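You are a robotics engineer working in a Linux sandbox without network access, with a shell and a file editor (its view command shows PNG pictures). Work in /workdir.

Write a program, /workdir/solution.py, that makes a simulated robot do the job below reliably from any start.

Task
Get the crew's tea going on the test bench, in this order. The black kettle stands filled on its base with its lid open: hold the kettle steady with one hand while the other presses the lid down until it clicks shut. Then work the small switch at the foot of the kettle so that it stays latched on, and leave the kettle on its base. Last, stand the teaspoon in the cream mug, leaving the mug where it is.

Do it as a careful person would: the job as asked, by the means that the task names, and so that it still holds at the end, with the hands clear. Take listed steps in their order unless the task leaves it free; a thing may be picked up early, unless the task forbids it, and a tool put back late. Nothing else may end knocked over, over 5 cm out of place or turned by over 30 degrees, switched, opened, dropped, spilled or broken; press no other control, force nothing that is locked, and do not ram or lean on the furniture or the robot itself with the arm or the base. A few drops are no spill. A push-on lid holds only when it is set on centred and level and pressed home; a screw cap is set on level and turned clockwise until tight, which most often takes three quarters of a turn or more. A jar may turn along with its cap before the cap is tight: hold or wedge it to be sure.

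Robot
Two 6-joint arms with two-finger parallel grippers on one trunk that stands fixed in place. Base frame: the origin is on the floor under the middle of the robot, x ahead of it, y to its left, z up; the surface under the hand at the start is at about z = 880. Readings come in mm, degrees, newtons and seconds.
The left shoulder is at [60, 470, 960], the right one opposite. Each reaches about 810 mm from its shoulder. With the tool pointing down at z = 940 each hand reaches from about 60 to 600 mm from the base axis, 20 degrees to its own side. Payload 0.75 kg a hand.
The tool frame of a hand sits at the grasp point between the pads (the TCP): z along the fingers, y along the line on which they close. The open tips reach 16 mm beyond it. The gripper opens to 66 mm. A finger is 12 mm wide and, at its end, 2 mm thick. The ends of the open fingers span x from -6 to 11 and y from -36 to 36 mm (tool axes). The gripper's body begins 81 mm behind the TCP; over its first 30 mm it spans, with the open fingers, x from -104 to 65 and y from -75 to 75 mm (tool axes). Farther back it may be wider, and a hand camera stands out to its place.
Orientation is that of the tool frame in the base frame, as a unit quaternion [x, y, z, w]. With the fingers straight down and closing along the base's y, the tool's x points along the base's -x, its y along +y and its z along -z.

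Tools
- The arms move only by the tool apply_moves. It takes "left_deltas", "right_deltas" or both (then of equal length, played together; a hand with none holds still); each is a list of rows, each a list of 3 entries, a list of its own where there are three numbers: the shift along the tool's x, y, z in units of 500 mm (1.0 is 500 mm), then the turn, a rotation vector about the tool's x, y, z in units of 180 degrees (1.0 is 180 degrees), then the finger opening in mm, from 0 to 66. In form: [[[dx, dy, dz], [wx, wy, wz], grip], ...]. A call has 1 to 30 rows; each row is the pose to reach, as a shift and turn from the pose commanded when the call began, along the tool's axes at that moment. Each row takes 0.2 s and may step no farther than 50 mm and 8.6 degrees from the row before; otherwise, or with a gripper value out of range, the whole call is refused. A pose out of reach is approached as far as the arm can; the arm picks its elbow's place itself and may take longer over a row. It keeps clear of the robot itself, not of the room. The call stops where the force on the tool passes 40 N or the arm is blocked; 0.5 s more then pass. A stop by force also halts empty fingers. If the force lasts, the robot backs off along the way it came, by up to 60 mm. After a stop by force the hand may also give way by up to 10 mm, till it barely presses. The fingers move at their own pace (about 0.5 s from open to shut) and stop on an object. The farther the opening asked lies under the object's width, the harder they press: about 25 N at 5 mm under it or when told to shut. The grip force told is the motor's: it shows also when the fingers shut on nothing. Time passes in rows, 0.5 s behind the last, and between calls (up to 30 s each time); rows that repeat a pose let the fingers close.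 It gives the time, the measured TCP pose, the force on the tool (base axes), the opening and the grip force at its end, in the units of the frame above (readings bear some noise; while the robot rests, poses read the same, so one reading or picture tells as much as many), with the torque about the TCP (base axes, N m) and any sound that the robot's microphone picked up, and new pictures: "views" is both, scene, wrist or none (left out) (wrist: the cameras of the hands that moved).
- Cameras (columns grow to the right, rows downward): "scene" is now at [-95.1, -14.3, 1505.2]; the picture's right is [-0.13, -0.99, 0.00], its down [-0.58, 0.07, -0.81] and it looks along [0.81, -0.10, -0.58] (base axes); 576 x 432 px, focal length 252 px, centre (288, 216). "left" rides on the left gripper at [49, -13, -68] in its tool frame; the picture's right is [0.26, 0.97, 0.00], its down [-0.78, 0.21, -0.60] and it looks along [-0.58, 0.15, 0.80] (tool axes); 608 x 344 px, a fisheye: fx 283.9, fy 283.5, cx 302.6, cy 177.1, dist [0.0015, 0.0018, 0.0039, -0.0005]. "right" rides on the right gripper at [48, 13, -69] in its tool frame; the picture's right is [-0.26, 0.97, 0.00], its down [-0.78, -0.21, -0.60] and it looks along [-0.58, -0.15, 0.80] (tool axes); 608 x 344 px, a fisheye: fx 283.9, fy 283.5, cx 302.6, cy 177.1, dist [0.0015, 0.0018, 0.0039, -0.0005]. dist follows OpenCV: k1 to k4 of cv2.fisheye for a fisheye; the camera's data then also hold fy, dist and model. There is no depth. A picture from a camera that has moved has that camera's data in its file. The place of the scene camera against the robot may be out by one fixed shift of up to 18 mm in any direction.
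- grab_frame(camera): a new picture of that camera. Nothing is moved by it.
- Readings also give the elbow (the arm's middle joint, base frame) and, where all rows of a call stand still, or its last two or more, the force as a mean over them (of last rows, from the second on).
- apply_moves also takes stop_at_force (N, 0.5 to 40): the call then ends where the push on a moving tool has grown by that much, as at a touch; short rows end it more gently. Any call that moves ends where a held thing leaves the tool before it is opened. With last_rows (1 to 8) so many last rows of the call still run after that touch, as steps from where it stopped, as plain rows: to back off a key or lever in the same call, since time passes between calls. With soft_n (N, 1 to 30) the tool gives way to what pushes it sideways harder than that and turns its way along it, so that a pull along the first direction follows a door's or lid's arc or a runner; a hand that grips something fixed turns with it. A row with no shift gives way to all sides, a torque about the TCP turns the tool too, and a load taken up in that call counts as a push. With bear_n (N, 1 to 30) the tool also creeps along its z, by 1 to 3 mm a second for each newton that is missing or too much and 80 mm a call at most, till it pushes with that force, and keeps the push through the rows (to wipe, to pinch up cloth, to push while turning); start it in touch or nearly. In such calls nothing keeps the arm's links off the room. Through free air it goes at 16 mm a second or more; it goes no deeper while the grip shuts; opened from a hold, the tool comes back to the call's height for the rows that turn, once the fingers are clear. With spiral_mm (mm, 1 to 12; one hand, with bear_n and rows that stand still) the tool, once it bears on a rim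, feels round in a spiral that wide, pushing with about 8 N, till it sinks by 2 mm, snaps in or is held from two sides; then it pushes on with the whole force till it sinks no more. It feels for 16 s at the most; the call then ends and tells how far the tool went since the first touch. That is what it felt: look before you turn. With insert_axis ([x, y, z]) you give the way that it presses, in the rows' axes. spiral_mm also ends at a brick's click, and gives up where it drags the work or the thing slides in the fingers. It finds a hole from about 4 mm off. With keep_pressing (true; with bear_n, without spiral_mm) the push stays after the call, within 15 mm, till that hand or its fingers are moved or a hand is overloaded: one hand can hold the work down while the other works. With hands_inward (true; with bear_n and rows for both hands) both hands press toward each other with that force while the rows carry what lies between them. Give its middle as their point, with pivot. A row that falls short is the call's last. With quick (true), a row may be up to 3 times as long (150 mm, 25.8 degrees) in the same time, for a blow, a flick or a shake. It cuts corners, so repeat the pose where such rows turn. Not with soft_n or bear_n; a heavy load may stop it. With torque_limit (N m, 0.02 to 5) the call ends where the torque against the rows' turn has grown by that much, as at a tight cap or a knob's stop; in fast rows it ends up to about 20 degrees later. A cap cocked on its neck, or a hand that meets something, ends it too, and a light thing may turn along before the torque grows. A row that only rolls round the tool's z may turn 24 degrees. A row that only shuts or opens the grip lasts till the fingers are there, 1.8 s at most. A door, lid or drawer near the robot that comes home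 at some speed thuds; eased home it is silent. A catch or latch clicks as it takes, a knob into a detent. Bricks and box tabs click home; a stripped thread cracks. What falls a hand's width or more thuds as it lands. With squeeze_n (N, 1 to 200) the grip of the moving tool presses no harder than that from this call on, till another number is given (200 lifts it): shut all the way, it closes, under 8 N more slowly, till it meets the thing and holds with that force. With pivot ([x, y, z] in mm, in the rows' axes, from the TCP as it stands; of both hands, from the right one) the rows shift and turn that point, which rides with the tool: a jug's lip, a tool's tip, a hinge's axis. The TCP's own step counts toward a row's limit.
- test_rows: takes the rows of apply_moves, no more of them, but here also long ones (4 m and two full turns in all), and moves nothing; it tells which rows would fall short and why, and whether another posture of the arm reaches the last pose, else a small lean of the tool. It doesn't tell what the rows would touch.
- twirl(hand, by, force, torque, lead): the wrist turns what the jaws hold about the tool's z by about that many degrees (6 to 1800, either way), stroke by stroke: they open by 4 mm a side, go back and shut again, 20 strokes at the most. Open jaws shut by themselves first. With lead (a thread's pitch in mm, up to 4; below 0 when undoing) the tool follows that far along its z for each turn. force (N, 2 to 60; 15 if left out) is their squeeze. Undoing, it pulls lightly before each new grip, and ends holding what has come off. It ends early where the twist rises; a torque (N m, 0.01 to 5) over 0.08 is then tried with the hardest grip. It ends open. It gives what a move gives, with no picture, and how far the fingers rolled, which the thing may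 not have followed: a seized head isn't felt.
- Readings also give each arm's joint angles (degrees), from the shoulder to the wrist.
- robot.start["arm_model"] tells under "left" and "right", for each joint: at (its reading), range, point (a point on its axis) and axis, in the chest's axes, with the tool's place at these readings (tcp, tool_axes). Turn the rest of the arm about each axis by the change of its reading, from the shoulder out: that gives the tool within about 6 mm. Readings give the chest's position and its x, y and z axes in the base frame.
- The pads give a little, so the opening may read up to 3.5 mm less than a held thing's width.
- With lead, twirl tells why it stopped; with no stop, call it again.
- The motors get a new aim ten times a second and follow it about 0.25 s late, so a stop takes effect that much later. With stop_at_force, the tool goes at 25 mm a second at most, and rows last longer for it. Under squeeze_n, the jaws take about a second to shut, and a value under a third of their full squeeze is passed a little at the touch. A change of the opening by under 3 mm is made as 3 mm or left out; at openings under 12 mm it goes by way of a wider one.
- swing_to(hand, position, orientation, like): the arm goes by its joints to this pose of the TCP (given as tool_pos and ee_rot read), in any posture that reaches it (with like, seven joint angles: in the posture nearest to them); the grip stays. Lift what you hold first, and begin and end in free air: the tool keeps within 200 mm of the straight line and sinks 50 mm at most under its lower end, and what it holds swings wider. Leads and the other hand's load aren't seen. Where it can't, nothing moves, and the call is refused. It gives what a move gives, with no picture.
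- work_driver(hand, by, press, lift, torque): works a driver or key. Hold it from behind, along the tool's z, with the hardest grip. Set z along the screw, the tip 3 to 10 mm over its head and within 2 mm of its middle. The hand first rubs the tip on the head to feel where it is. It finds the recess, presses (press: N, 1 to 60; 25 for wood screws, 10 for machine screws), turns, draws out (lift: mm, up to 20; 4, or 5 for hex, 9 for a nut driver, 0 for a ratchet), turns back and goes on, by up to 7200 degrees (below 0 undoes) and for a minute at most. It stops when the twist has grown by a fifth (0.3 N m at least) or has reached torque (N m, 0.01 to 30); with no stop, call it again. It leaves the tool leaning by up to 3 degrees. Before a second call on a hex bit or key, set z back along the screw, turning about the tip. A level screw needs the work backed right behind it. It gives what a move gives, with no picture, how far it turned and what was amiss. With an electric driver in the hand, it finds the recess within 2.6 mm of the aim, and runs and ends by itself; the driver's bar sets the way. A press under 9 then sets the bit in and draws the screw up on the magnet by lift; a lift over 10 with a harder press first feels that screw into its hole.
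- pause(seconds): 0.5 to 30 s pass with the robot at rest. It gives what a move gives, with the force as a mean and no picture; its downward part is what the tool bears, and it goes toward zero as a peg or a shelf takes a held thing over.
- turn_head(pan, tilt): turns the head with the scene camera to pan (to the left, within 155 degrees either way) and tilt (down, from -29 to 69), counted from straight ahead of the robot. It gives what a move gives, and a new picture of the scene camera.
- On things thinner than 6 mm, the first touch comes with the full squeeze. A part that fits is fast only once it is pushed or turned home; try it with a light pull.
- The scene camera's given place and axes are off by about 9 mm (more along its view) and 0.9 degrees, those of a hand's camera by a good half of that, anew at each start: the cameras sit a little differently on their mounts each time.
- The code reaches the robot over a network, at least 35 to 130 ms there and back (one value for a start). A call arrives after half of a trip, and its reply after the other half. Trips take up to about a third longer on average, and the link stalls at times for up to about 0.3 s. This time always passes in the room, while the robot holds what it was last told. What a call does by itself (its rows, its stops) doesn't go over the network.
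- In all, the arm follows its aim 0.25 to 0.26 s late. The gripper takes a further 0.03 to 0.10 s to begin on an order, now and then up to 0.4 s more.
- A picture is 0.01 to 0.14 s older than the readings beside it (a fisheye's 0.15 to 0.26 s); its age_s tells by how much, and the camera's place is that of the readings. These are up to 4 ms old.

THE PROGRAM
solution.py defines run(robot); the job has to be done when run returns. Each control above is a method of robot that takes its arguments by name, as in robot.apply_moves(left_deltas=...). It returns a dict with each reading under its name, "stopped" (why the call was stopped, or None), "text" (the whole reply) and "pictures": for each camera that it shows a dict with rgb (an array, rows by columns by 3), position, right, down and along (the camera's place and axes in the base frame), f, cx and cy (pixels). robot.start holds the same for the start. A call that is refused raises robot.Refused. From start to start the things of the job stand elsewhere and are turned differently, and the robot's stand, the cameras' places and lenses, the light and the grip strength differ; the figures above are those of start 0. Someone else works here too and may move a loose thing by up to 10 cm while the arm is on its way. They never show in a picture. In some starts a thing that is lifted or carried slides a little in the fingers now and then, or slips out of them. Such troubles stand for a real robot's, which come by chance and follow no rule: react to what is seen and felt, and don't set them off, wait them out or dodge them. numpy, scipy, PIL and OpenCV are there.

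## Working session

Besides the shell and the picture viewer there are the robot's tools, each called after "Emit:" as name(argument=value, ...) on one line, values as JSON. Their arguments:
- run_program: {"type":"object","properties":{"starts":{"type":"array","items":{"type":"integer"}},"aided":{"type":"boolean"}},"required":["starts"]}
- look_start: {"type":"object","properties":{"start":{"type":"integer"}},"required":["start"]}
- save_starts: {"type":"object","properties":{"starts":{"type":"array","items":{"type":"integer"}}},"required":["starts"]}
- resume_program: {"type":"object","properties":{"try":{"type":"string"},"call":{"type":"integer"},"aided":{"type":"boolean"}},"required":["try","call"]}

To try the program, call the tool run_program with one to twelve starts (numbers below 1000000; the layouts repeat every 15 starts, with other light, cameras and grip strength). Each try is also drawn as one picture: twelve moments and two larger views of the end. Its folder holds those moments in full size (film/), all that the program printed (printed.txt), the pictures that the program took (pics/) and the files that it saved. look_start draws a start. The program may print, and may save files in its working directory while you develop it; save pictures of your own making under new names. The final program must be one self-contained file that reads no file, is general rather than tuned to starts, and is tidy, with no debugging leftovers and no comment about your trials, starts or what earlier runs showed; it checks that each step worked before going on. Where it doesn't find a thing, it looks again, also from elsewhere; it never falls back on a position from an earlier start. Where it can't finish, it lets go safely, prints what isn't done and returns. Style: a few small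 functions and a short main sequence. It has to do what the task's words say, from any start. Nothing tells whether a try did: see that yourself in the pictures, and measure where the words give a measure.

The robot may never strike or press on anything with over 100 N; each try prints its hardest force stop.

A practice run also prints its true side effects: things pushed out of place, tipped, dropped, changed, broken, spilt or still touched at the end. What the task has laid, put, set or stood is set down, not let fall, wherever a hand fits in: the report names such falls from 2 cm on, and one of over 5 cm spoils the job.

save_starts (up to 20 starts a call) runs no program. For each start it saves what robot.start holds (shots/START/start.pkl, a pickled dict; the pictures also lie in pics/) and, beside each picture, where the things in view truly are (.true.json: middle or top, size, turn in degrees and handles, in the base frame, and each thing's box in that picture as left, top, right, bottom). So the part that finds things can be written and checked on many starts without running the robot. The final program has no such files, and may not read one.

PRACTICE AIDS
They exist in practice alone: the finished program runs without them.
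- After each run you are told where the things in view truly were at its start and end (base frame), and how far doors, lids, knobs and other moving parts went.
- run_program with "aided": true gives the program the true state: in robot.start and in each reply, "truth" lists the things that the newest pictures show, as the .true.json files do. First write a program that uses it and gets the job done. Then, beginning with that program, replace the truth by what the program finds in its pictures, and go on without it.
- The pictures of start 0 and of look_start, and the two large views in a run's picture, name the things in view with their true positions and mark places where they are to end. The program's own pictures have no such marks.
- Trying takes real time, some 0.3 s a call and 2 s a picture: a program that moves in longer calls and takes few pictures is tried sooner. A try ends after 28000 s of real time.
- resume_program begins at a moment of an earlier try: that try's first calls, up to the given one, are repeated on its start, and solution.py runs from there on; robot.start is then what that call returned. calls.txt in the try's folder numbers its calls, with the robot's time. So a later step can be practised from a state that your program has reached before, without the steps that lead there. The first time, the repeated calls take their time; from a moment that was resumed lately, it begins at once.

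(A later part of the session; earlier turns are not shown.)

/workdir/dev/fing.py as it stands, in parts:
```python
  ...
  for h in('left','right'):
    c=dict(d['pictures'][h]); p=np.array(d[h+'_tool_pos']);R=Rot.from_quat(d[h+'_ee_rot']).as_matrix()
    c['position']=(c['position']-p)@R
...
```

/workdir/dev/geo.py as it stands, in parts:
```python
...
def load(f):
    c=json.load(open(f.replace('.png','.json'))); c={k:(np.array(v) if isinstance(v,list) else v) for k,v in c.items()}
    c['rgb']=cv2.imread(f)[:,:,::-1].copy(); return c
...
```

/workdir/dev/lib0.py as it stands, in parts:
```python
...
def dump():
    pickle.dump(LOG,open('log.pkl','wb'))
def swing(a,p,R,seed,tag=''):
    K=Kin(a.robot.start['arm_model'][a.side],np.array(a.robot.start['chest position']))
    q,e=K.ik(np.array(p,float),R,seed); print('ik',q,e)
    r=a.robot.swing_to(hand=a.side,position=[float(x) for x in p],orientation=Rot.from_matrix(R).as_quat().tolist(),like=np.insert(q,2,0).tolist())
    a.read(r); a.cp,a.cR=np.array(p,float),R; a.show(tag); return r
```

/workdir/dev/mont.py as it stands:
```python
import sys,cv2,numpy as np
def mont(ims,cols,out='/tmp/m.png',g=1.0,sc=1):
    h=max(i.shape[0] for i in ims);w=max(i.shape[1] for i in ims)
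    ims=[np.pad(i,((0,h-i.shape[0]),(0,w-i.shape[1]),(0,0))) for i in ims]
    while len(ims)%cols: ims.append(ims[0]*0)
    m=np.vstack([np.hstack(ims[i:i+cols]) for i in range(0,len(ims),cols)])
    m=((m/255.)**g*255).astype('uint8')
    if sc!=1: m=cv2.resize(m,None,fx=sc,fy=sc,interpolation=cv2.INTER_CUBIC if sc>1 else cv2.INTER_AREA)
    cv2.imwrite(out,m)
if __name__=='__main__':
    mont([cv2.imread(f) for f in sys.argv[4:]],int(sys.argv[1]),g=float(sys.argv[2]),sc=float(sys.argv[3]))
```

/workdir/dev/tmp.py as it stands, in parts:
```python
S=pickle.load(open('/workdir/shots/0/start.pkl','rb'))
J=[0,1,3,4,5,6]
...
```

View /tmp/m.png

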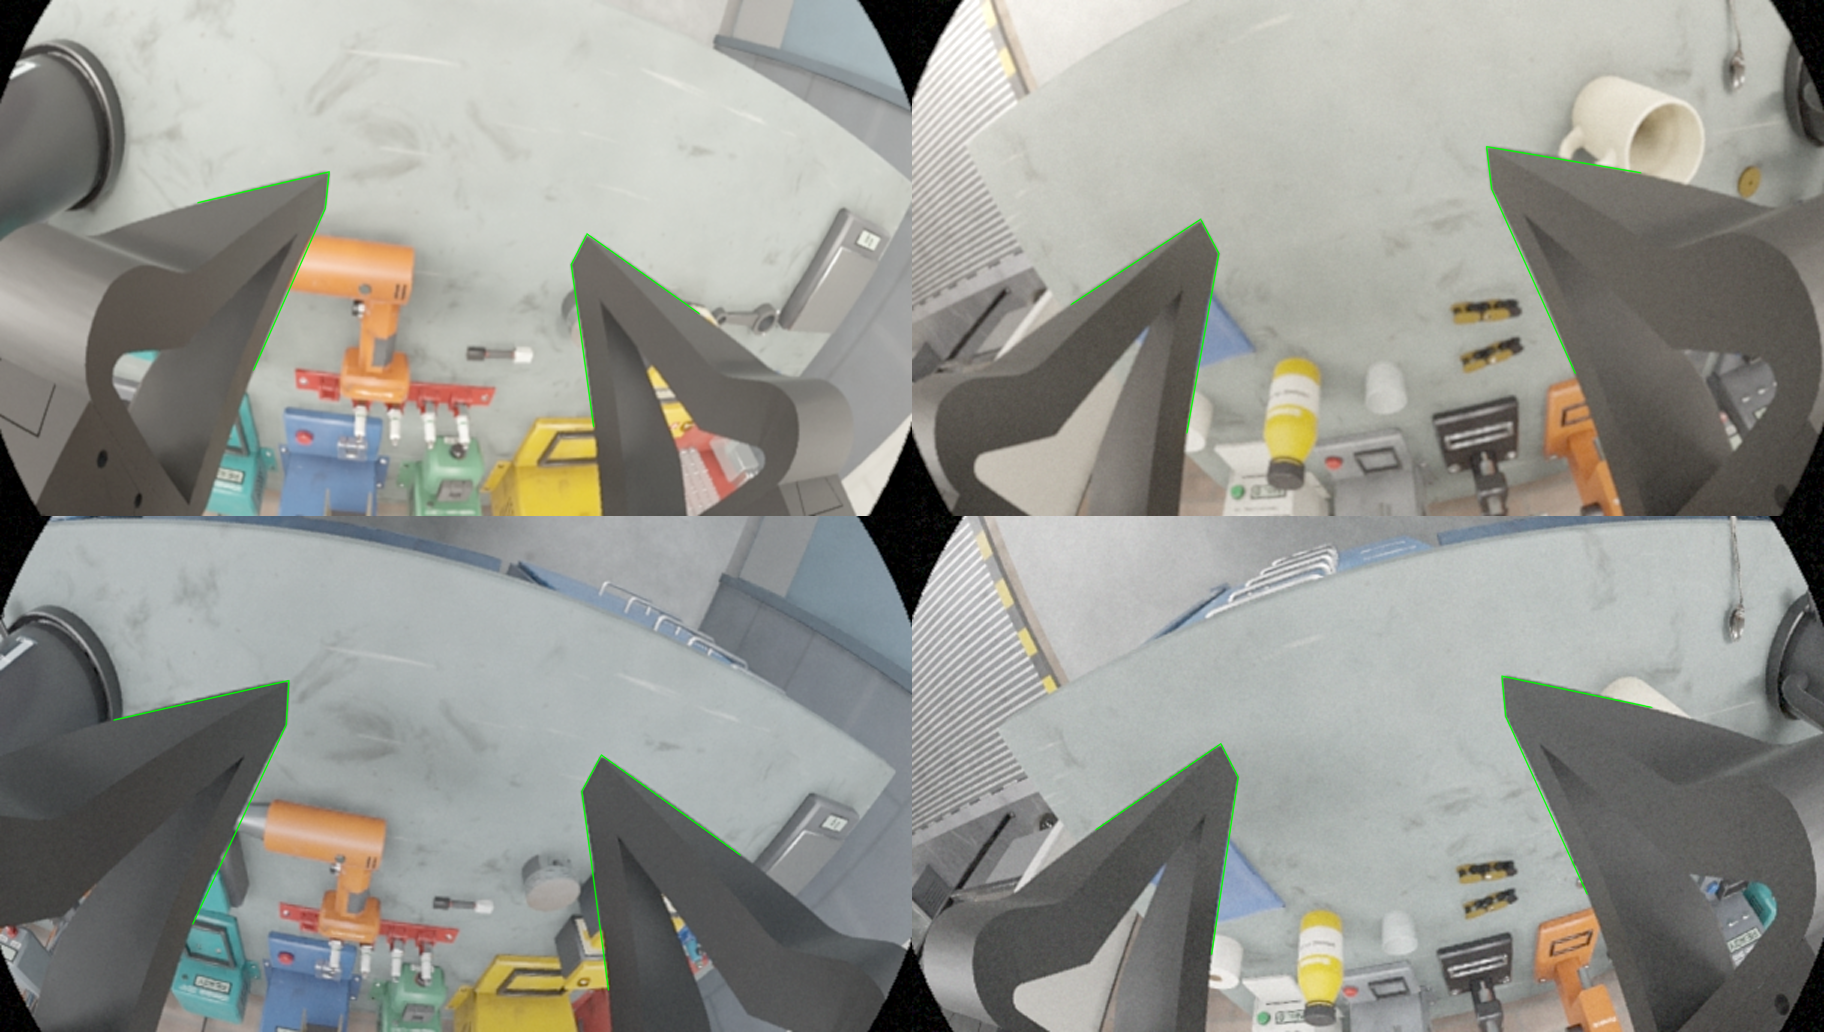

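```bash
cd /workdir/runs/008_start0/pics; python3 ../../../dev/mont.py 3 0.65 1 002_right.png 004_right.png 007_right.png 014_left.png 015_left.png 017_left.png 019_left.png 020_left.png 022_left.png 021_right.png 024_right.png 025_right.png
```

```text
(no output)
```

View /tmp/m.png

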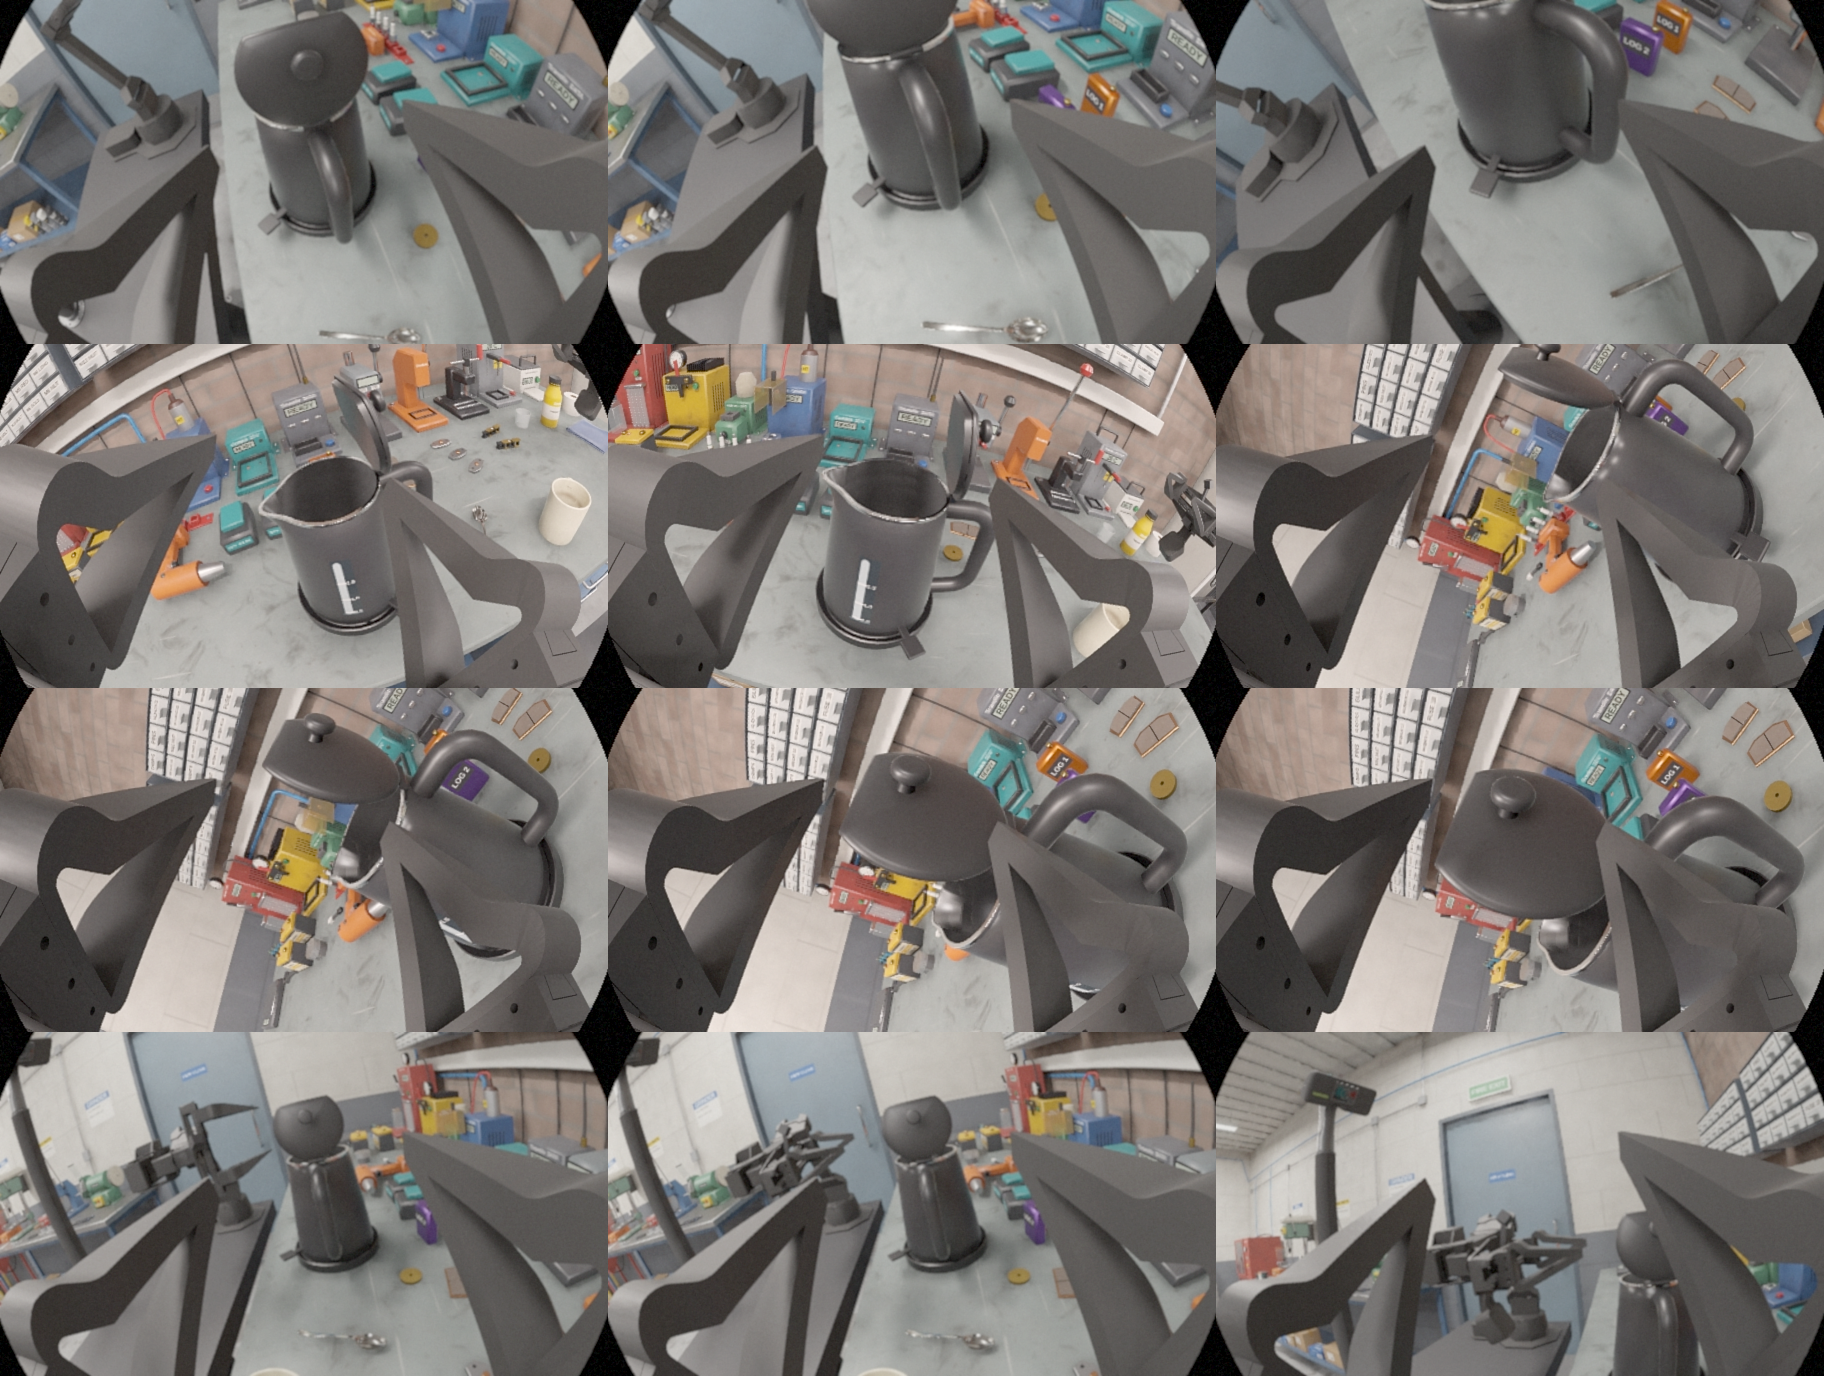

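```bash
cd /workdir/dev; cat > vis.py <<'E'
import cv2
import numpy as np
from scipy.ndimage import map_coordinates, maximum_filter
from scipy.optimize import least_squares
from scipy.spatial.transform import Rotation as Rot
UP = np.array([0.0, 0.0, 1.0])

def unit(v):
    return v / (np.linalg.norm(v, axis=-1, keepdims=True) + 1e-12)

def turn(axis, degrees):
    return Rot.from_euler(axis, degrees, degrees=True).as_matrix()

def ring(radius, z, x=0.0, y=0.0, n=48):
    a = np.linspace(0, 2 * np.pi, n, endpoint=False)
    return np.c_[x + radius * np.cos(a), y + radius * np.sin(a), np.full(n, z)]

BALL = np.vstack([ring(np.cos(a), np.sin(a), n=16) for a in np.radians(range(-80, 81, 20))])

def box(xs, ys, zs):
    return np.array([[x, y, z] for x in xs for y in ys for z in zs], float)

def outline(eye, parts, hiders=(), step=0.015, margin=0.02):
    cones = []
    for part in [*parts, *hiders]:
        rays = part - eye
        axis = unit(unit(rays).mean(0))
        a = unit(np.cross(axis, [0.31, 0.53, 0.79]))
        flat = rays @ np.c_[a, np.cross(axis, a)] / np.maximum(rays @ axis, 1)[:, None]
        corners = rays[cv2.convexHull(flat.astype(np.float32), returnPoints=False).ravel()]
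        normals = unit(np.cross(corners, np.roll(corners, -1, 0)))
        cones.append((corners, -normals * np.sign(normals @ axis)[:, None]))
    found = []
    for i, (corners, normals) in enumerate(cones[:len(parts)]):
        ends = np.roll(corners, -1, 0)
        run = np.r_[0, np.cumsum(np.linalg.norm(unit(ends) - unit(corners), axis=1))]
        at = np.interp(np.arange(step / 2, run[-1], step), run, np.arange(len(run)))
        k = at.astype(int)
        rays = corners[k] + (at - k)[:, None] * (ends - corners)[k]
        free = np.ones(len(k), bool)
        for j, (_, walls) in enumerate(cones):
            if j != i:
                free &= (unit(rays) @ walls.T).max(1) > (margin if j >= len(parts) else -0.001)
        found.append((eye + rays[free], normals[k][free], np.full(free.sum(), i)))
    return [np.concatenate(column) for column in zip(*found)]

class View:
    def __init__(self, picture):
        self.lens = picture
        self.eye = np.array(picture["position"], float)
        self.axes = Rot.from_matrix(np.c_[picture["right"], picture["down"], picture["along"]]).as_matrix()
        self.rgb = picture["rgb"].astype(np.float32)
        self.f = picture["f"]
        self.pivot = self.eye
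        self.hiders = []
        self.light = cv2.GaussianBlur(np.log(self.rgb.max(2) + 12), (0, 0), 0.8)

    def pixels(self, rays):
        x, y, z = np.moveaxis(rays @ self.axes, -1, 0)
        lens = self.lens
        if "dist" in lens:
            r = np.hypot(x, y) + 1e-9
            t = np.arctan2(r, z)
            scale = np.where(t < 1.03, t * np.polyval([*lens["dist"][::-1], 1], t * t) / r, np.nan)
        else:
            scale = 1 / np.where(z > 0, z, np.nan)
        return lens["cx"] + self.f * x * scale, lens["cy"] + lens.get("fy", self.f) * y * scale

    def sample(self, image, rays):
        u, v = self.pixels(rays)
        return map_coordinates(image, np.nan_to_num([v, u], nan=-9), order=1, cval=np.nan)

    def edges(self, image, rays, normals, reach):
        shifts = np.arange(-reach - 1, reach + 1.1, 0.5) / self.f
        line = self.sample(image, unit(rays)[:, None] + shifts[:, None] * normals[:, None])
        rise = line[:, 4:] - line[:, :-4]
        seen = np.isfinite(rise[:, rise.shape[1] // 2])
        rise = np.nan_to_num(rise)
        shifts = shifts[2:-2]
        best = (rise * (1 - 0.5 * (shifts / shifts[-1]) ** 2)).argmax(1)
        return shifts[best], rise[np.arange(len(best)), best], seen

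def placed(state, points, pivot):
    return Rot.from_rotvec(np.radians(state[4:])).apply(points @ turn("z", state[3]).T + state[:3] - pivot) + pivot

def unplaced(state, points, pivot):
    return (Rot.from_rotvec(-np.radians(state[4:])).apply(points - pivot) + pivot - state[:3]) @ turn("z", state[3])

def refine(view, image, parts, state, prior, spread, reaches=(12, 8, 5, 3, 2), edge=0.12):
    for reach in reaches:
        points, normals, _ = outline(view.eye, [placed(state, p, view.pivot) for p in parts], view.hiders)
        shifts, rise, seen = view.edges(image, points - view.eye, normals, reach)
        if seen.sum() < 20:
            return state, 0, 0
        own = unplaced(state, points, view.pivot)
        weight = np.clip(rise / edge, 0, 1) * seen
        soft = max(reach / 4, 0.7)
        def misfit(s):
            off = (np.sum(unit(placed(s, own, view.pivot) - view.eye) * normals, 1) - shifts) * view.f
            return np.r_[0.5 * weight * np.sign(off) * np.sqrt(np.log1p((off / soft) ** 2)), (s - prior) / spread]
        state = least_squares(misfit, state, x_scale=spread, diff_step=None, max_nfev=12).x
    good = (weight > 0.5) & (abs(shifts) * view.f <= 1.5)
    return state, good.sum() / seen.sum(), good.sum()

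def fit(view, image, parts, prior, spread, search=60, edge=0.12, tries=4):
    prior, spread = np.array(prior, float), np.array(spread, float)
    points, normals, _ = outline(view.eye, [placed(prior, p, view.pivot) for p in parts], view.hiders, step=0.025)
    grid = np.arange(-search, search + 1, 3) / view.f
    across = unit(np.cross(unit(points - view.eye).mean(0), view.axes[:, 0]))
    basis = np.array([across, unit(np.cross(unit(points - view.eye).mean(0), across))])
    spins = np.stack(np.meshgrid(grid, grid), -1) @ basis
    rays = unit(points - view.eye)
    rays = rays + np.cross(spins[:, :, None], rays)
    rise = view.sample(image, rays + normals * 4 / view.f) - view.sample(image, rays - normals * 4 / view.f)
    score = np.clip(np.nan_to_num(rise) / (3 * edge), -0.3, 1).sum(-1)
    peaks = np.argwhere(score == maximum_filter(score, 5))
    results = []
    for i, j in sorted(peaks.tolist(), key=lambda ij: -score[ij[0], ij[1]])[:tries]:
        moved = np.cross(spins[i, j], points.mean(0) - view.eye)
        results.append(refine(view, image, parts, prior + np.r_[moved, 0, 0, 0, 0], prior, spread, edge=edge))
    return max(results, key=lambda r: r[2] - np.sum(((r[0] - prior) / spread) ** 2))

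TIP = np.array([[16.0, 48.0, -14.0], [8.4, 33.6, 16.5], [-1.2, 33.1, 15.8], [-14.9, 36.7, -24.0]])
def fingers(opening):
    shift = [0, opening / 2 - 33, 0]
    root = np.vstack([TIP[[0, 3]], box([-30, 22], [37, 68], [-45, -70]), [[20, 66, -28]]])
    return [(part + shift) * [1, side, 1] for part in (TIP, root) for side in (-1, 1)]
E
cat > kmodel.py <<'E'
from vis import *
P0=dict(rb=89.5,hb=22,r0=77,rm=69,r1=61,z1=212,sp=78,hy=128,ht=194,hl=62,hc=24,hr=12.5,hx=12.5,htl=0,sw0=96,sw1=127,sww=14,swz0=36,swz1=43,stw=7,
 ls=61,lr=60,lc=100,lt0=-3,lt1=3,ld=10,ks=75,kt=22,kr=12,kh=5,hy2=128)
def lid_parts(P):
    disc=np.vstack([ring(P['lr'],P['lt0'],0,P['ls']),ring(P['lr'],P['lt1'],0,P['ls']),ring(P['lr']*.6,P['lt1']+.64*(P['ld']-P['lt1']),0,P['ls']),ring(5,P['ld'],0,P['ls'])])
    disc[:,1]=np.minimum(disc[:,1],P['lc'])
    return [disc,BALL*[P['kr'],P['kr'],P['kh']]+[0,P['ks'],P['kt']]]
def kettle(P,lid=81.7):
    parts=[np.vstack([ring(P['rb'],0),ring(P['rb'],P['hb'])]),
      np.vstack([ring(P['r0'],24),ring(P['rm'],118),ring(P['r1'],P['z1'])]),
      np.array([[0,P['sp'],212],[25,54,212],[-25,54,212],[0,60,170.]])]
    c=P['hc']
    line=[(-55,P['ht']+P['htl'])]+[(-P['hy']+c-c*np.sin(a),P['ht']-c+c*np.cos(a)) for a in np.radians([0,45,90])]+[(-P['hy2']+c-c*np.cos(a),P['hl']+c-c*np.sin(a)) for a in np.radians([0,45,90])]+[(-68,P['hl'])]
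    B=BALL*[P['hx'],P['hr'],P['hr']]
    parts+=[np.vstack([B+[0,*a],B+[0,*b]]) for a,b in zip(line,line[1:])]
    parts+=[box([P['sw0'],P['sw1']],[-P['sww'],P['sww']],[P['swz0'],P['swz1']])@turn('z',210).T,box([70,P['sw0']+2],[-P['stw'],P['stw']],[35,41])@turn('z',210).T]
    parts+=[p@turn('x',lid).T+[0,-62,215] for p in lid_parts(P)]
    return parts
E
cat > dv.py <<'E'
from vis import *
import pickle,json,glob,re
from mont import mont
np.set_printoptions(precision=1,suppress=True,linewidth=200)
def loadpic(f):
    c=json.load(open(f.replace('.png','.json'))); c={k:(np.array(v) if isinstance(v,list) else v) for k,v in c.items()}
    c['rgb']=cv2.imread(f)[:,:,::-1].copy(); return c
def show(view,parts,state,sc=1,g=.65,col=(0,255,0),hid=False,im=None):
    if im is None: im=cv2.resize(((view.rgb[:,:,::-1]/255.)**g*255).astype('uint8'),None,fx=sc,fy=sc,interpolation=cv2.INTER_CUBIC)
    L=[(outline(view.eye,[placed(state,p,view.pivot) for p in parts],view.hiders,step=.012/sc)[0],col)]
    if hid: L.append((outline(view.eye,view.hiders,step=.012/sc)[0],(0,0,255)))
    for pts,c in L:
        u,v=view.pixels(pts-view.eye)
        for a,b in zip(u,v):
            if np.isfinite(a): cv2.circle(im,(int((a+.5)*sc),int((b+.5)*sc)),1 if sc>=1 else 0,c,-1)
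    return im
MOUNT={'left':(np.array([48,-12.7,-68.9]),None),'right':(np.array([48,12.6,-68.9]),None)}
_d=pickle.load(open('/workdir/shots/0/start.pkl','rb'))
AX={h:Rot.from_quat(_d[h+'_ee_rot']).as_matrix().T@View(_d['pictures'][h]).axes for h in MOUNT}
def toolpose(v,h):
    R=v.axes@AX[h].T; return v.eye-R@MOUNT[h][0],R
def calib(pic,h):
    v=View(pic); p,R=toolpose(v,h); v.eye=(v.eye-p)@R; v.axes=R.T@v.axes; v.pivot=v.eye
    F=fingers(66); v.hiders=F[2:]
    s,q,n=fit(v,v.light,F[:2],np.zeros(7),[4,4,4,.01,.3,.3,.3],search=30)
    Om=Rot.from_rotvec(np.radians(s[4:])).as_matrix()
    return v.eye-s[:3],Om.T@v.axes,q,n,s
def wview(pic,h,cal,w=66):
    v=View(pic); p,R=toolpose(v,h); v.eye=p+R@cal[0]; v.axes=R@cal[1]; v.pivot=p; v.R=R
    v.hiders=[f@R.T+p for f in fingers(w)]; return v
E
cat > t1.py <<'E'
from dv import *
from kmodel import *
import time
for s in range(0,55,6):
    d=pickle.load(open(f'../shots/{s}/start.pkl','rb')); print(s,[calib(d['pictures'][h],h)[2:] for h in('left','right')])
d='../runs/008_start0/pics/'
cal={h:calib(loadpic(d+f'000_{h}.png'),h) for h in('left','right')}
fs=[d+x+'.png' for x in '002_right 004_right 005_right 007_right 008_right 021_right 014_left 015_left 016_left 017_left 019_left 020_left 022_left'.split()]+['../runs/003_start0/pics/002_right.png','../runs/003_start0/pics/003_right.png']
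ims=[];D=[]
for f in fs:
    h='left' if 'left' in f else 'right'; v=wview(loadpic(f),h,cal[h]); t=time.time()
    s,q,n=fit(v,v.light,kettle(P0),[420,100,880,0,0,0,0],[15,15,8,6,4,4,4]); print(f[-14:],s,round(q,2),n,round(time.time()-t,1))
    ims.append(show(v,kettle(P0),s,hid=True)); D.append((v,s))
pickle.dump(D,open('kviews.pkl','wb'))
mont(ims,3)
E
python3 t1.py
```

```text
0 [(np.float64(0.6644295302013423), np.int64(99), array([ 0.3, -1.1,  8.6,  0. , -0. ,  0.2,  0.1])), (np.float64(1.0), np.int64(99), array([ 1.6,  1.8, -2.9,  0. , -0.2,  0.1,  0. ]))]
6 [(np.float64(0.7426470588235294), np.int64(101), array([ 2.8,  3. , -2.4, -0. , -0.1,  0.2, -0. ])), (np.float64(0.9797979797979798), np.int64(97), array([ 1.7,  0. , -3. , -0. ,  0.1,  0.2, -0.1]))]
12 [(np.float64(0.7622950819672131), np.int64(93), array([-1.7, -4.4,  1.6, -0. ,  0.1,  0.2, -0.1])), (np.float64(0.8620689655172413), np.int64(100), array([-7. ,  1. ,  1.5,  0. , -0.1,  0.1,  0. ]))]
18 [(np.float64(0.5338345864661654), np.int64(71), array([ 4.8, -7.3, -0.6, -0. ,  0.3,  0.1, -0.4])), (np.float64(0.6494845360824743), np.int64(63), array([ 2.7,  1.1, -7.1, -0. ,  0.2,  0.1, -0.3]))]
24 [(np.float64(0.9615384615384616), np.int64(100), array([ 2.4,  0.6, -2. ,  0. , -0. ,  0.2,  0.1])), (np.float64(0.723404255319149), np.int64(102), array([-0.8, -0.1,  2.6,  0. , -0.1,  0.2,  0.1]))]
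30 [(np.float64(0.94), np.int64(94), array([ 2.9, -1.9, -5.1,  0. , -0. ,  0.2,  0. ])), (np.float64(0.9789473684210527), np.int64(93), array([-5. , -1.9, -8.3,  0. , -0. ,  0. ,  0.1]))]
36 [(np.float64(0.96), np.int64(96), array([-0.3,  1. , -2. , -0. , -0.1,  0.2, -0. ])), (np.float64(0.9801980198019802), np.int64(99), array([-2.1, -0.2,  0.4, -0. ,  0. ,  0.1, -0.1]))]
42 [(np.float64(0.7768595041322314), np.int64(94), array([-5.5,  6.4,  3.9,  0. , -0.1,  0.1, -0. ])), (np.float64(0.8947368421052632), np.int64(102), array([ 6. ,  0.3,  0.2,  0. , -0.1,  0.3,  0.2]))]
48 [(np.float64(1.0), np.int64(97), array([-2.8, -2.2, -4.6,  0. ,  0. ,  0.1,  0.1])), (np.float64(0.776), np.int64(97), array([-3.9, -3.6,  3.4, -0. ,  0.2,  0.1, -0.1]))]
54 [(np.float64(0.7857142857142857), np.int64(99), array([-0.4, -5.8,  2.8, -0. ,  0.2,  0.2, -0.1])), (np.float64(0.96), np.int64(96), array([-0.9, -1.1,  0.3,  0. ,  0. ,  0.2,  0. ]))]
/002_right.png [424.9 115.  887.3   1.    2.    3.1  -0.4] 0.98 164 0.4
/004_right.png [424.5  98.8 878.9   0.2   0.4   2.1  -1.2] 0.96 136 0.4
/005_right.png [427.6 105.4 876.6  -0.3  -2.6   2.3  -1.3] 0.92 137 0.4
/007_right.png [427.8 104.5 876.5  -0.7  -2.8   3.   -1.4] 0.92 146 0.4
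/008_right.png [423.   93.5 902.1   1.6   2.    0.   -0.2] 0.96 142 0.3
/021_right.png [422.3  97.4 896.1   0.7   1.7  -0.6  -0.9] 0.97 118 0.3
s/014_left.png [435.6  96.  862.   -0.4  -0.4   1.5  -0.6] 0.89 148 0.3
s/015_left.png [440.9  98.8 872.5  -0.1  -2.5   3.9  -0.3] 0.93 237 0.3
s/016_left.png [440.3  98.8 865.8  -0.1  -1.1   6.7  -0.8] 0.89 236 0.4
s/017_left.png [443.8 111.9 875.2  -5.   -1.2   2.8  -1.6] 0.73 167 0.4
s/019_left.png [442.8 102.1 872.8  -1.3  -0.5   1.5  -3. ] 0.73 173 0.4
s/020_left.png [427.8  97.2 882.3  -4.5   0.2  -1.2  -3.2] 0.57 144 0.4
s/022_left.png [443.9  92.9 881.4  -1.5   2.2   0.6  -3.9] 0.56 139 0.4
/002_right.png [422.6 114.3 884.3  -0.7   1.3   2.6  -0.7] 0.98 85 0.3
/003_right.png [422.2 111.7 879.4  -0.3  -0.6   1.9  -0.5] 0.91 116 0.4
```

View /tmp/m.png

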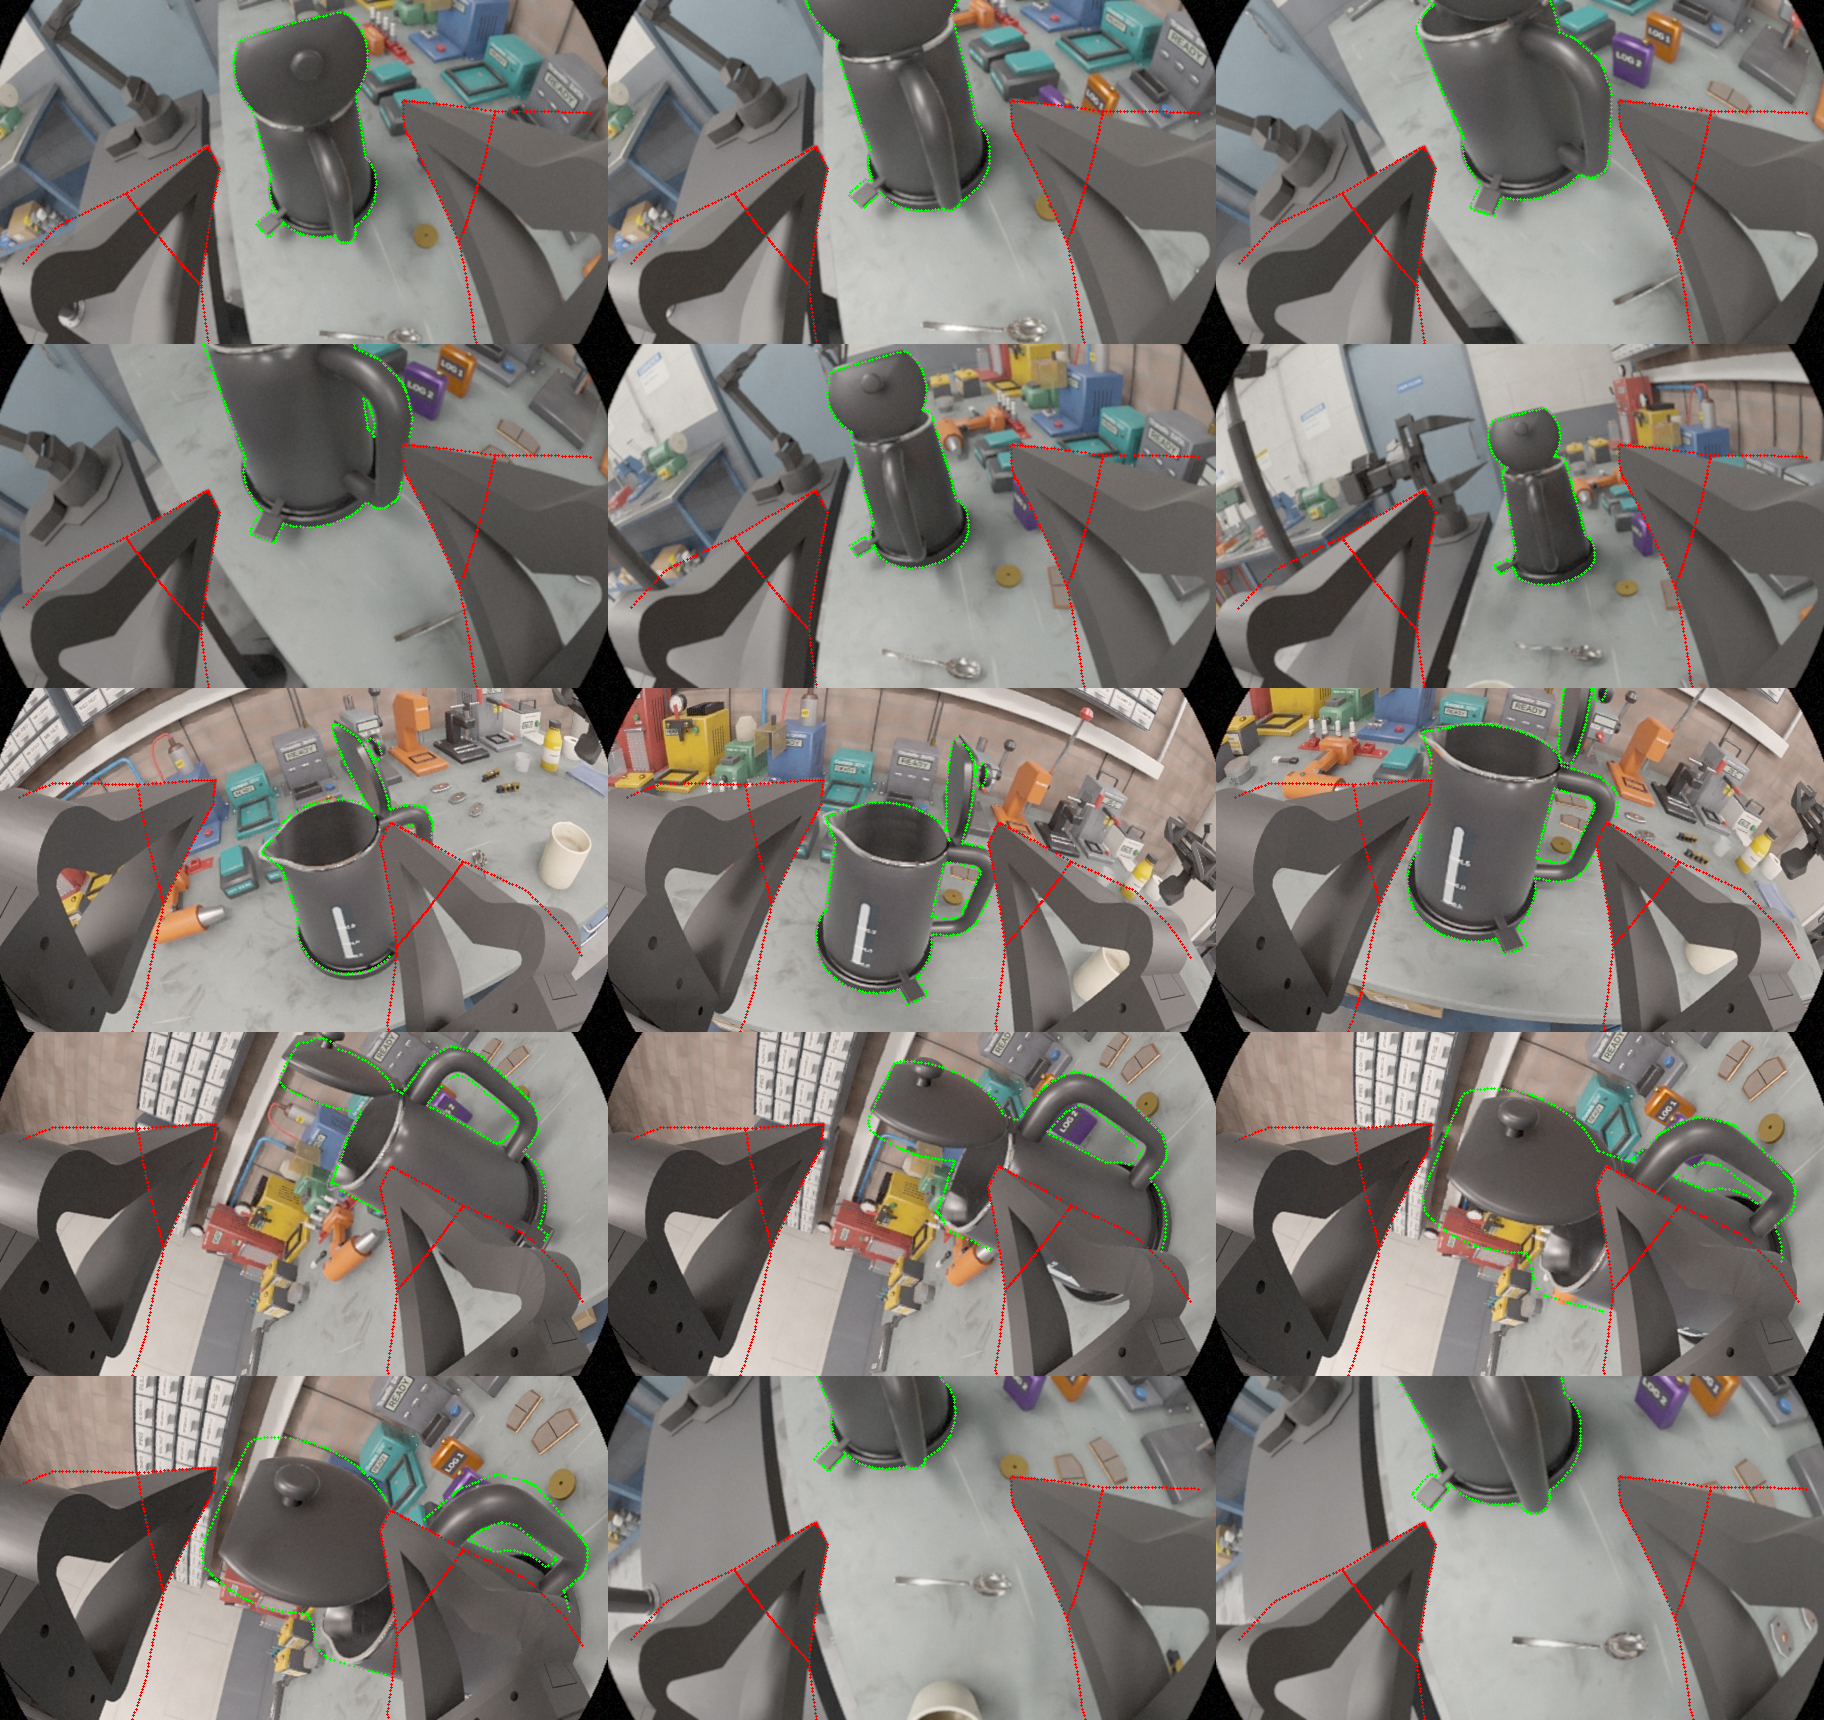

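```bash
cd /workdir/dev; cat > t2.py <<'E'
from dv import *
from kmodel import *
D=pickle.load(open('kviews.pkl','rb'))
D=[[v,s] for v,s in D]
sp=np.array([15,15,15,3,5,5,5.])
P=dict(P0)
pr=np.array([441,100,870,0,-1,4,-1.])
for i in (9,10,11,12):
    v=D[i][0]; s,q,n=fit(v,v.light,kettle(P),pr,[8,8,8,2,3,3,3],tries=8); print(i,s,q,n); D[i][1]=s; pr=s
keys=[k for k in P if k not in('z1','rb','stw','ks','kt')]
n=len(keys)
for it,reach in enumerate((6,5,4,3,3,2,2,2)):
    parts=kettle(P); dP=[[(b-a)/.1 for a,b in zip(parts,kettle({**P,k:P[k]+.1}))] for k in keys]
    H=np.eye(n)/25;g=np.array([P[k]-P0[k] for k in keys])/25;st=[];tot=[]
    for v,s in D:
        W=[placed(s,p,v.pivot) for p in parts]
        pts,N,idx=outline(v.eye,W,v.hiders,step=.008)
        sh,rise,seen=v.edges(v.light,pts-v.eye,N,reach); w=np.clip(rise/.15,0,1)*seen
        own=unplaced(s,pts,v.pivot)
        f=lambda s,o:(np.sum(unit(placed(s,o,v.pivot)-v.eye)*N,1)-sh)*v.f
        r=f(s,own); Js=np.array([(f(s+np.eye(7)[i]*.01,own)-r)/.01 for i in range(7)]).T
        dO=np.zeros((n,len(pts),3))
        for j in set(idx):
            m=idx==j; d=(unit(W[j]-v.eye)@N[m].T)*300
            dist=np.linalg.norm(W[j][:,None]-pts[m][None],axis=2)
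            ww=np.exp((d-d.max(0))/.3)/(dist+1); ww/=ww.sum(0)
            for a in range(n): dO[a,m]=ww.T@dP[a][j]
        Jp=np.array([(f(s,own+.1*dO[a])-r)/.1 for a in range(n)]).T
        w=w**2/(1+(r/max(reach/3,.7))**2); Jm=np.c_[Jp,Js]; A=Jm.T@(Jm*w[:,None]);b=Jm.T@(r*w)
        A[n:,n:]+=np.diag(1/sp**2); b[n+3]+=s[3]*1; A[n+3,n+3]+=1
        iv=np.linalg.inv(A[n:,n:]); H+=A[:n,:n]-A[:n,n:]@iv@A[n:,:n]; g+=b[:n]-A[:n,n:]@iv@b[n:]; st.append((iv,A[n:,:n],b[n:])); tot.append(np.mean(abs(r[seen])<=1))
    dm=-np.linalg.solve(H,g)
    for k,d in zip(keys,dm): P[k]+=d
    for x,(iv,B,b) in zip(D,st): x[1]=x[1]-iv@(b+B@dm)
    print(it,np.round(tot,2).tolist())
print({k:round(float(v),1) for k,v in P.items()})
for v,s in D: print(s)
pickle.dump((P,D),open('kfit.pkl','wb'))
ims=[]
for i,(x,y) in ((0,(200,0)),(7,(180,20)),(8,(190,0)),(9,(260,0)),(10,(240,0)),(12,(200,60))):
    v,s=D[i]; im=show(v,kettle(P),s,3); im=show(v,kettle(P)[-1:],s,3,col=(0,0,255),im=im); ims.append(im[y*3:y*3+660,x*3:x*3+600])
mont(ims,3)
E
python3 t2.py
```

```text
9 [448.6 103.4 880.4  -0.4   1.5   5.1  -1.5] 0.8333333333333334 200
10 [456.1 101.6 876.1   0.6  -1.1   4.9  -1.7] 0.7958333333333333 191
11 [452.  108.3 874.5  -0.9  -2.8   4.4  -2.4] 0.7450199203187251 187
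12 [457.8 111.3 874.9  -0.7  -3.    3.7  -2.9] 0.7702127659574468 181
0 [0.73, 0.72, 0.69, 0.61, 0.73, 0.71, 0.58, 0.55, 0.52, 0.52, 0.42, 0.44, 0.47, 0.71, 0.61]
1 [0.84, 0.89, 0.83, 0.85, 0.84, 0.9, 0.6, 0.68, 0.65, 0.66, 0.61, 0.58, 0.54, 0.81, 0.8]
2 [0.87, 0.93, 0.87, 0.88, 0.84, 0.94, 0.59, 0.73, 0.72, 0.71, 0.66, 0.62, 0.6, 0.87, 0.85]
3 [0.9, 0.92, 0.89, 0.92, 0.88, 0.96, 0.66, 0.75, 0.77, 0.76, 0.74, 0.65, 0.65, 0.92, 0.88]
4 [0.89, 0.93, 0.9, 0.92, 0.9, 0.95, 0.67, 0.78, 0.79, 0.77, 0.78, 0.65, 0.69, 0.95, 0.92]
5 [0.93, 0.95, 0.93, 0.95, 0.93, 0.98, 0.71, 0.85, 0.87, 0.84, 0.85, 0.78, 0.81, 0.95, 0.95]
6 [0.94, 0.97, 0.92, 0.96, 0.92, 0.97, 0.74, 0.86, 0.88, 0.82, 0.84, 0.78, 0.83, 0.97, 0.93]
7 [0.94, 0.95, 0.93, 0.95, 0.92, 0.98, 0.73, 0.86, 0.88, 0.83, 0.84, 0.81, 0.83, 0.97, 0.95]
{'rb': 89.5, 'hb': 25.0, 'r0': 78.3, 'rm': 70.1, 'r1': 58.4, 'z1': 212.0, 'sp': 80.6, 'hy': 123.0, 'ht': 197.4, 'hl': 60.0, 'hc': 26.4, 'hr': 11.2, 'hx': 10.9, 'htl': -3.6, 'sw0': 97.6, 'sw1': 127.3, 'sww': 12.8, 'swz0': 38.8, 'swz1': 41.2, 'stw': 7.0, 'ls': 63.5, 'lr': 58.4, 'lc': 105.4, 'lt0': -4.6, 'lt1': 1.8, 'ld': 8.9, 'ks': 75.0, 'kt': 22.0, 'kr': 12.4, 'kh': 1.4, 'hy2': 126.6}
[425.4 105.4 880.7  -0.    3.8   3.   -0.2]
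[426.5  91.7 870.9   0.    2.3   1.8  -0.5]
[426.8  95.9 872.5   0.   -0.5   1.8  -0.9]
[425.4  95.8 872.2  -0.   -0.5   2.4  -1.5]
[437.1  88.2 890.6   0.    3.8   0.    2.2]
[433.   98.2 888.4  -0.    2.3  -0.7   0.5]
[424.3  99.2 859.4  -0.   -1.1  -0.3  -1. ]
[436.  100.6 870.1  -0.   -2.5   3.   -0.9]
[432.9 100.8 861.3  -0.   -1.1   4.9  -1.4]
[437.6  97.2 875.    0.    2.    3.1  -1. ]
[449.1  91.  872.   -0.   -0.2   3.1   0. ]
[443.5  96.9 872.6   0.   -1.1   2.9  -1. ]
[452.2  99.2 871.9   0.   -1.    2.6  -0.8]
[423.6 110.3 875.8   0.    2.6   3.   -0.9]
[422.5 107.4 870.1  -0.    1.1   2.   -0.6]
```

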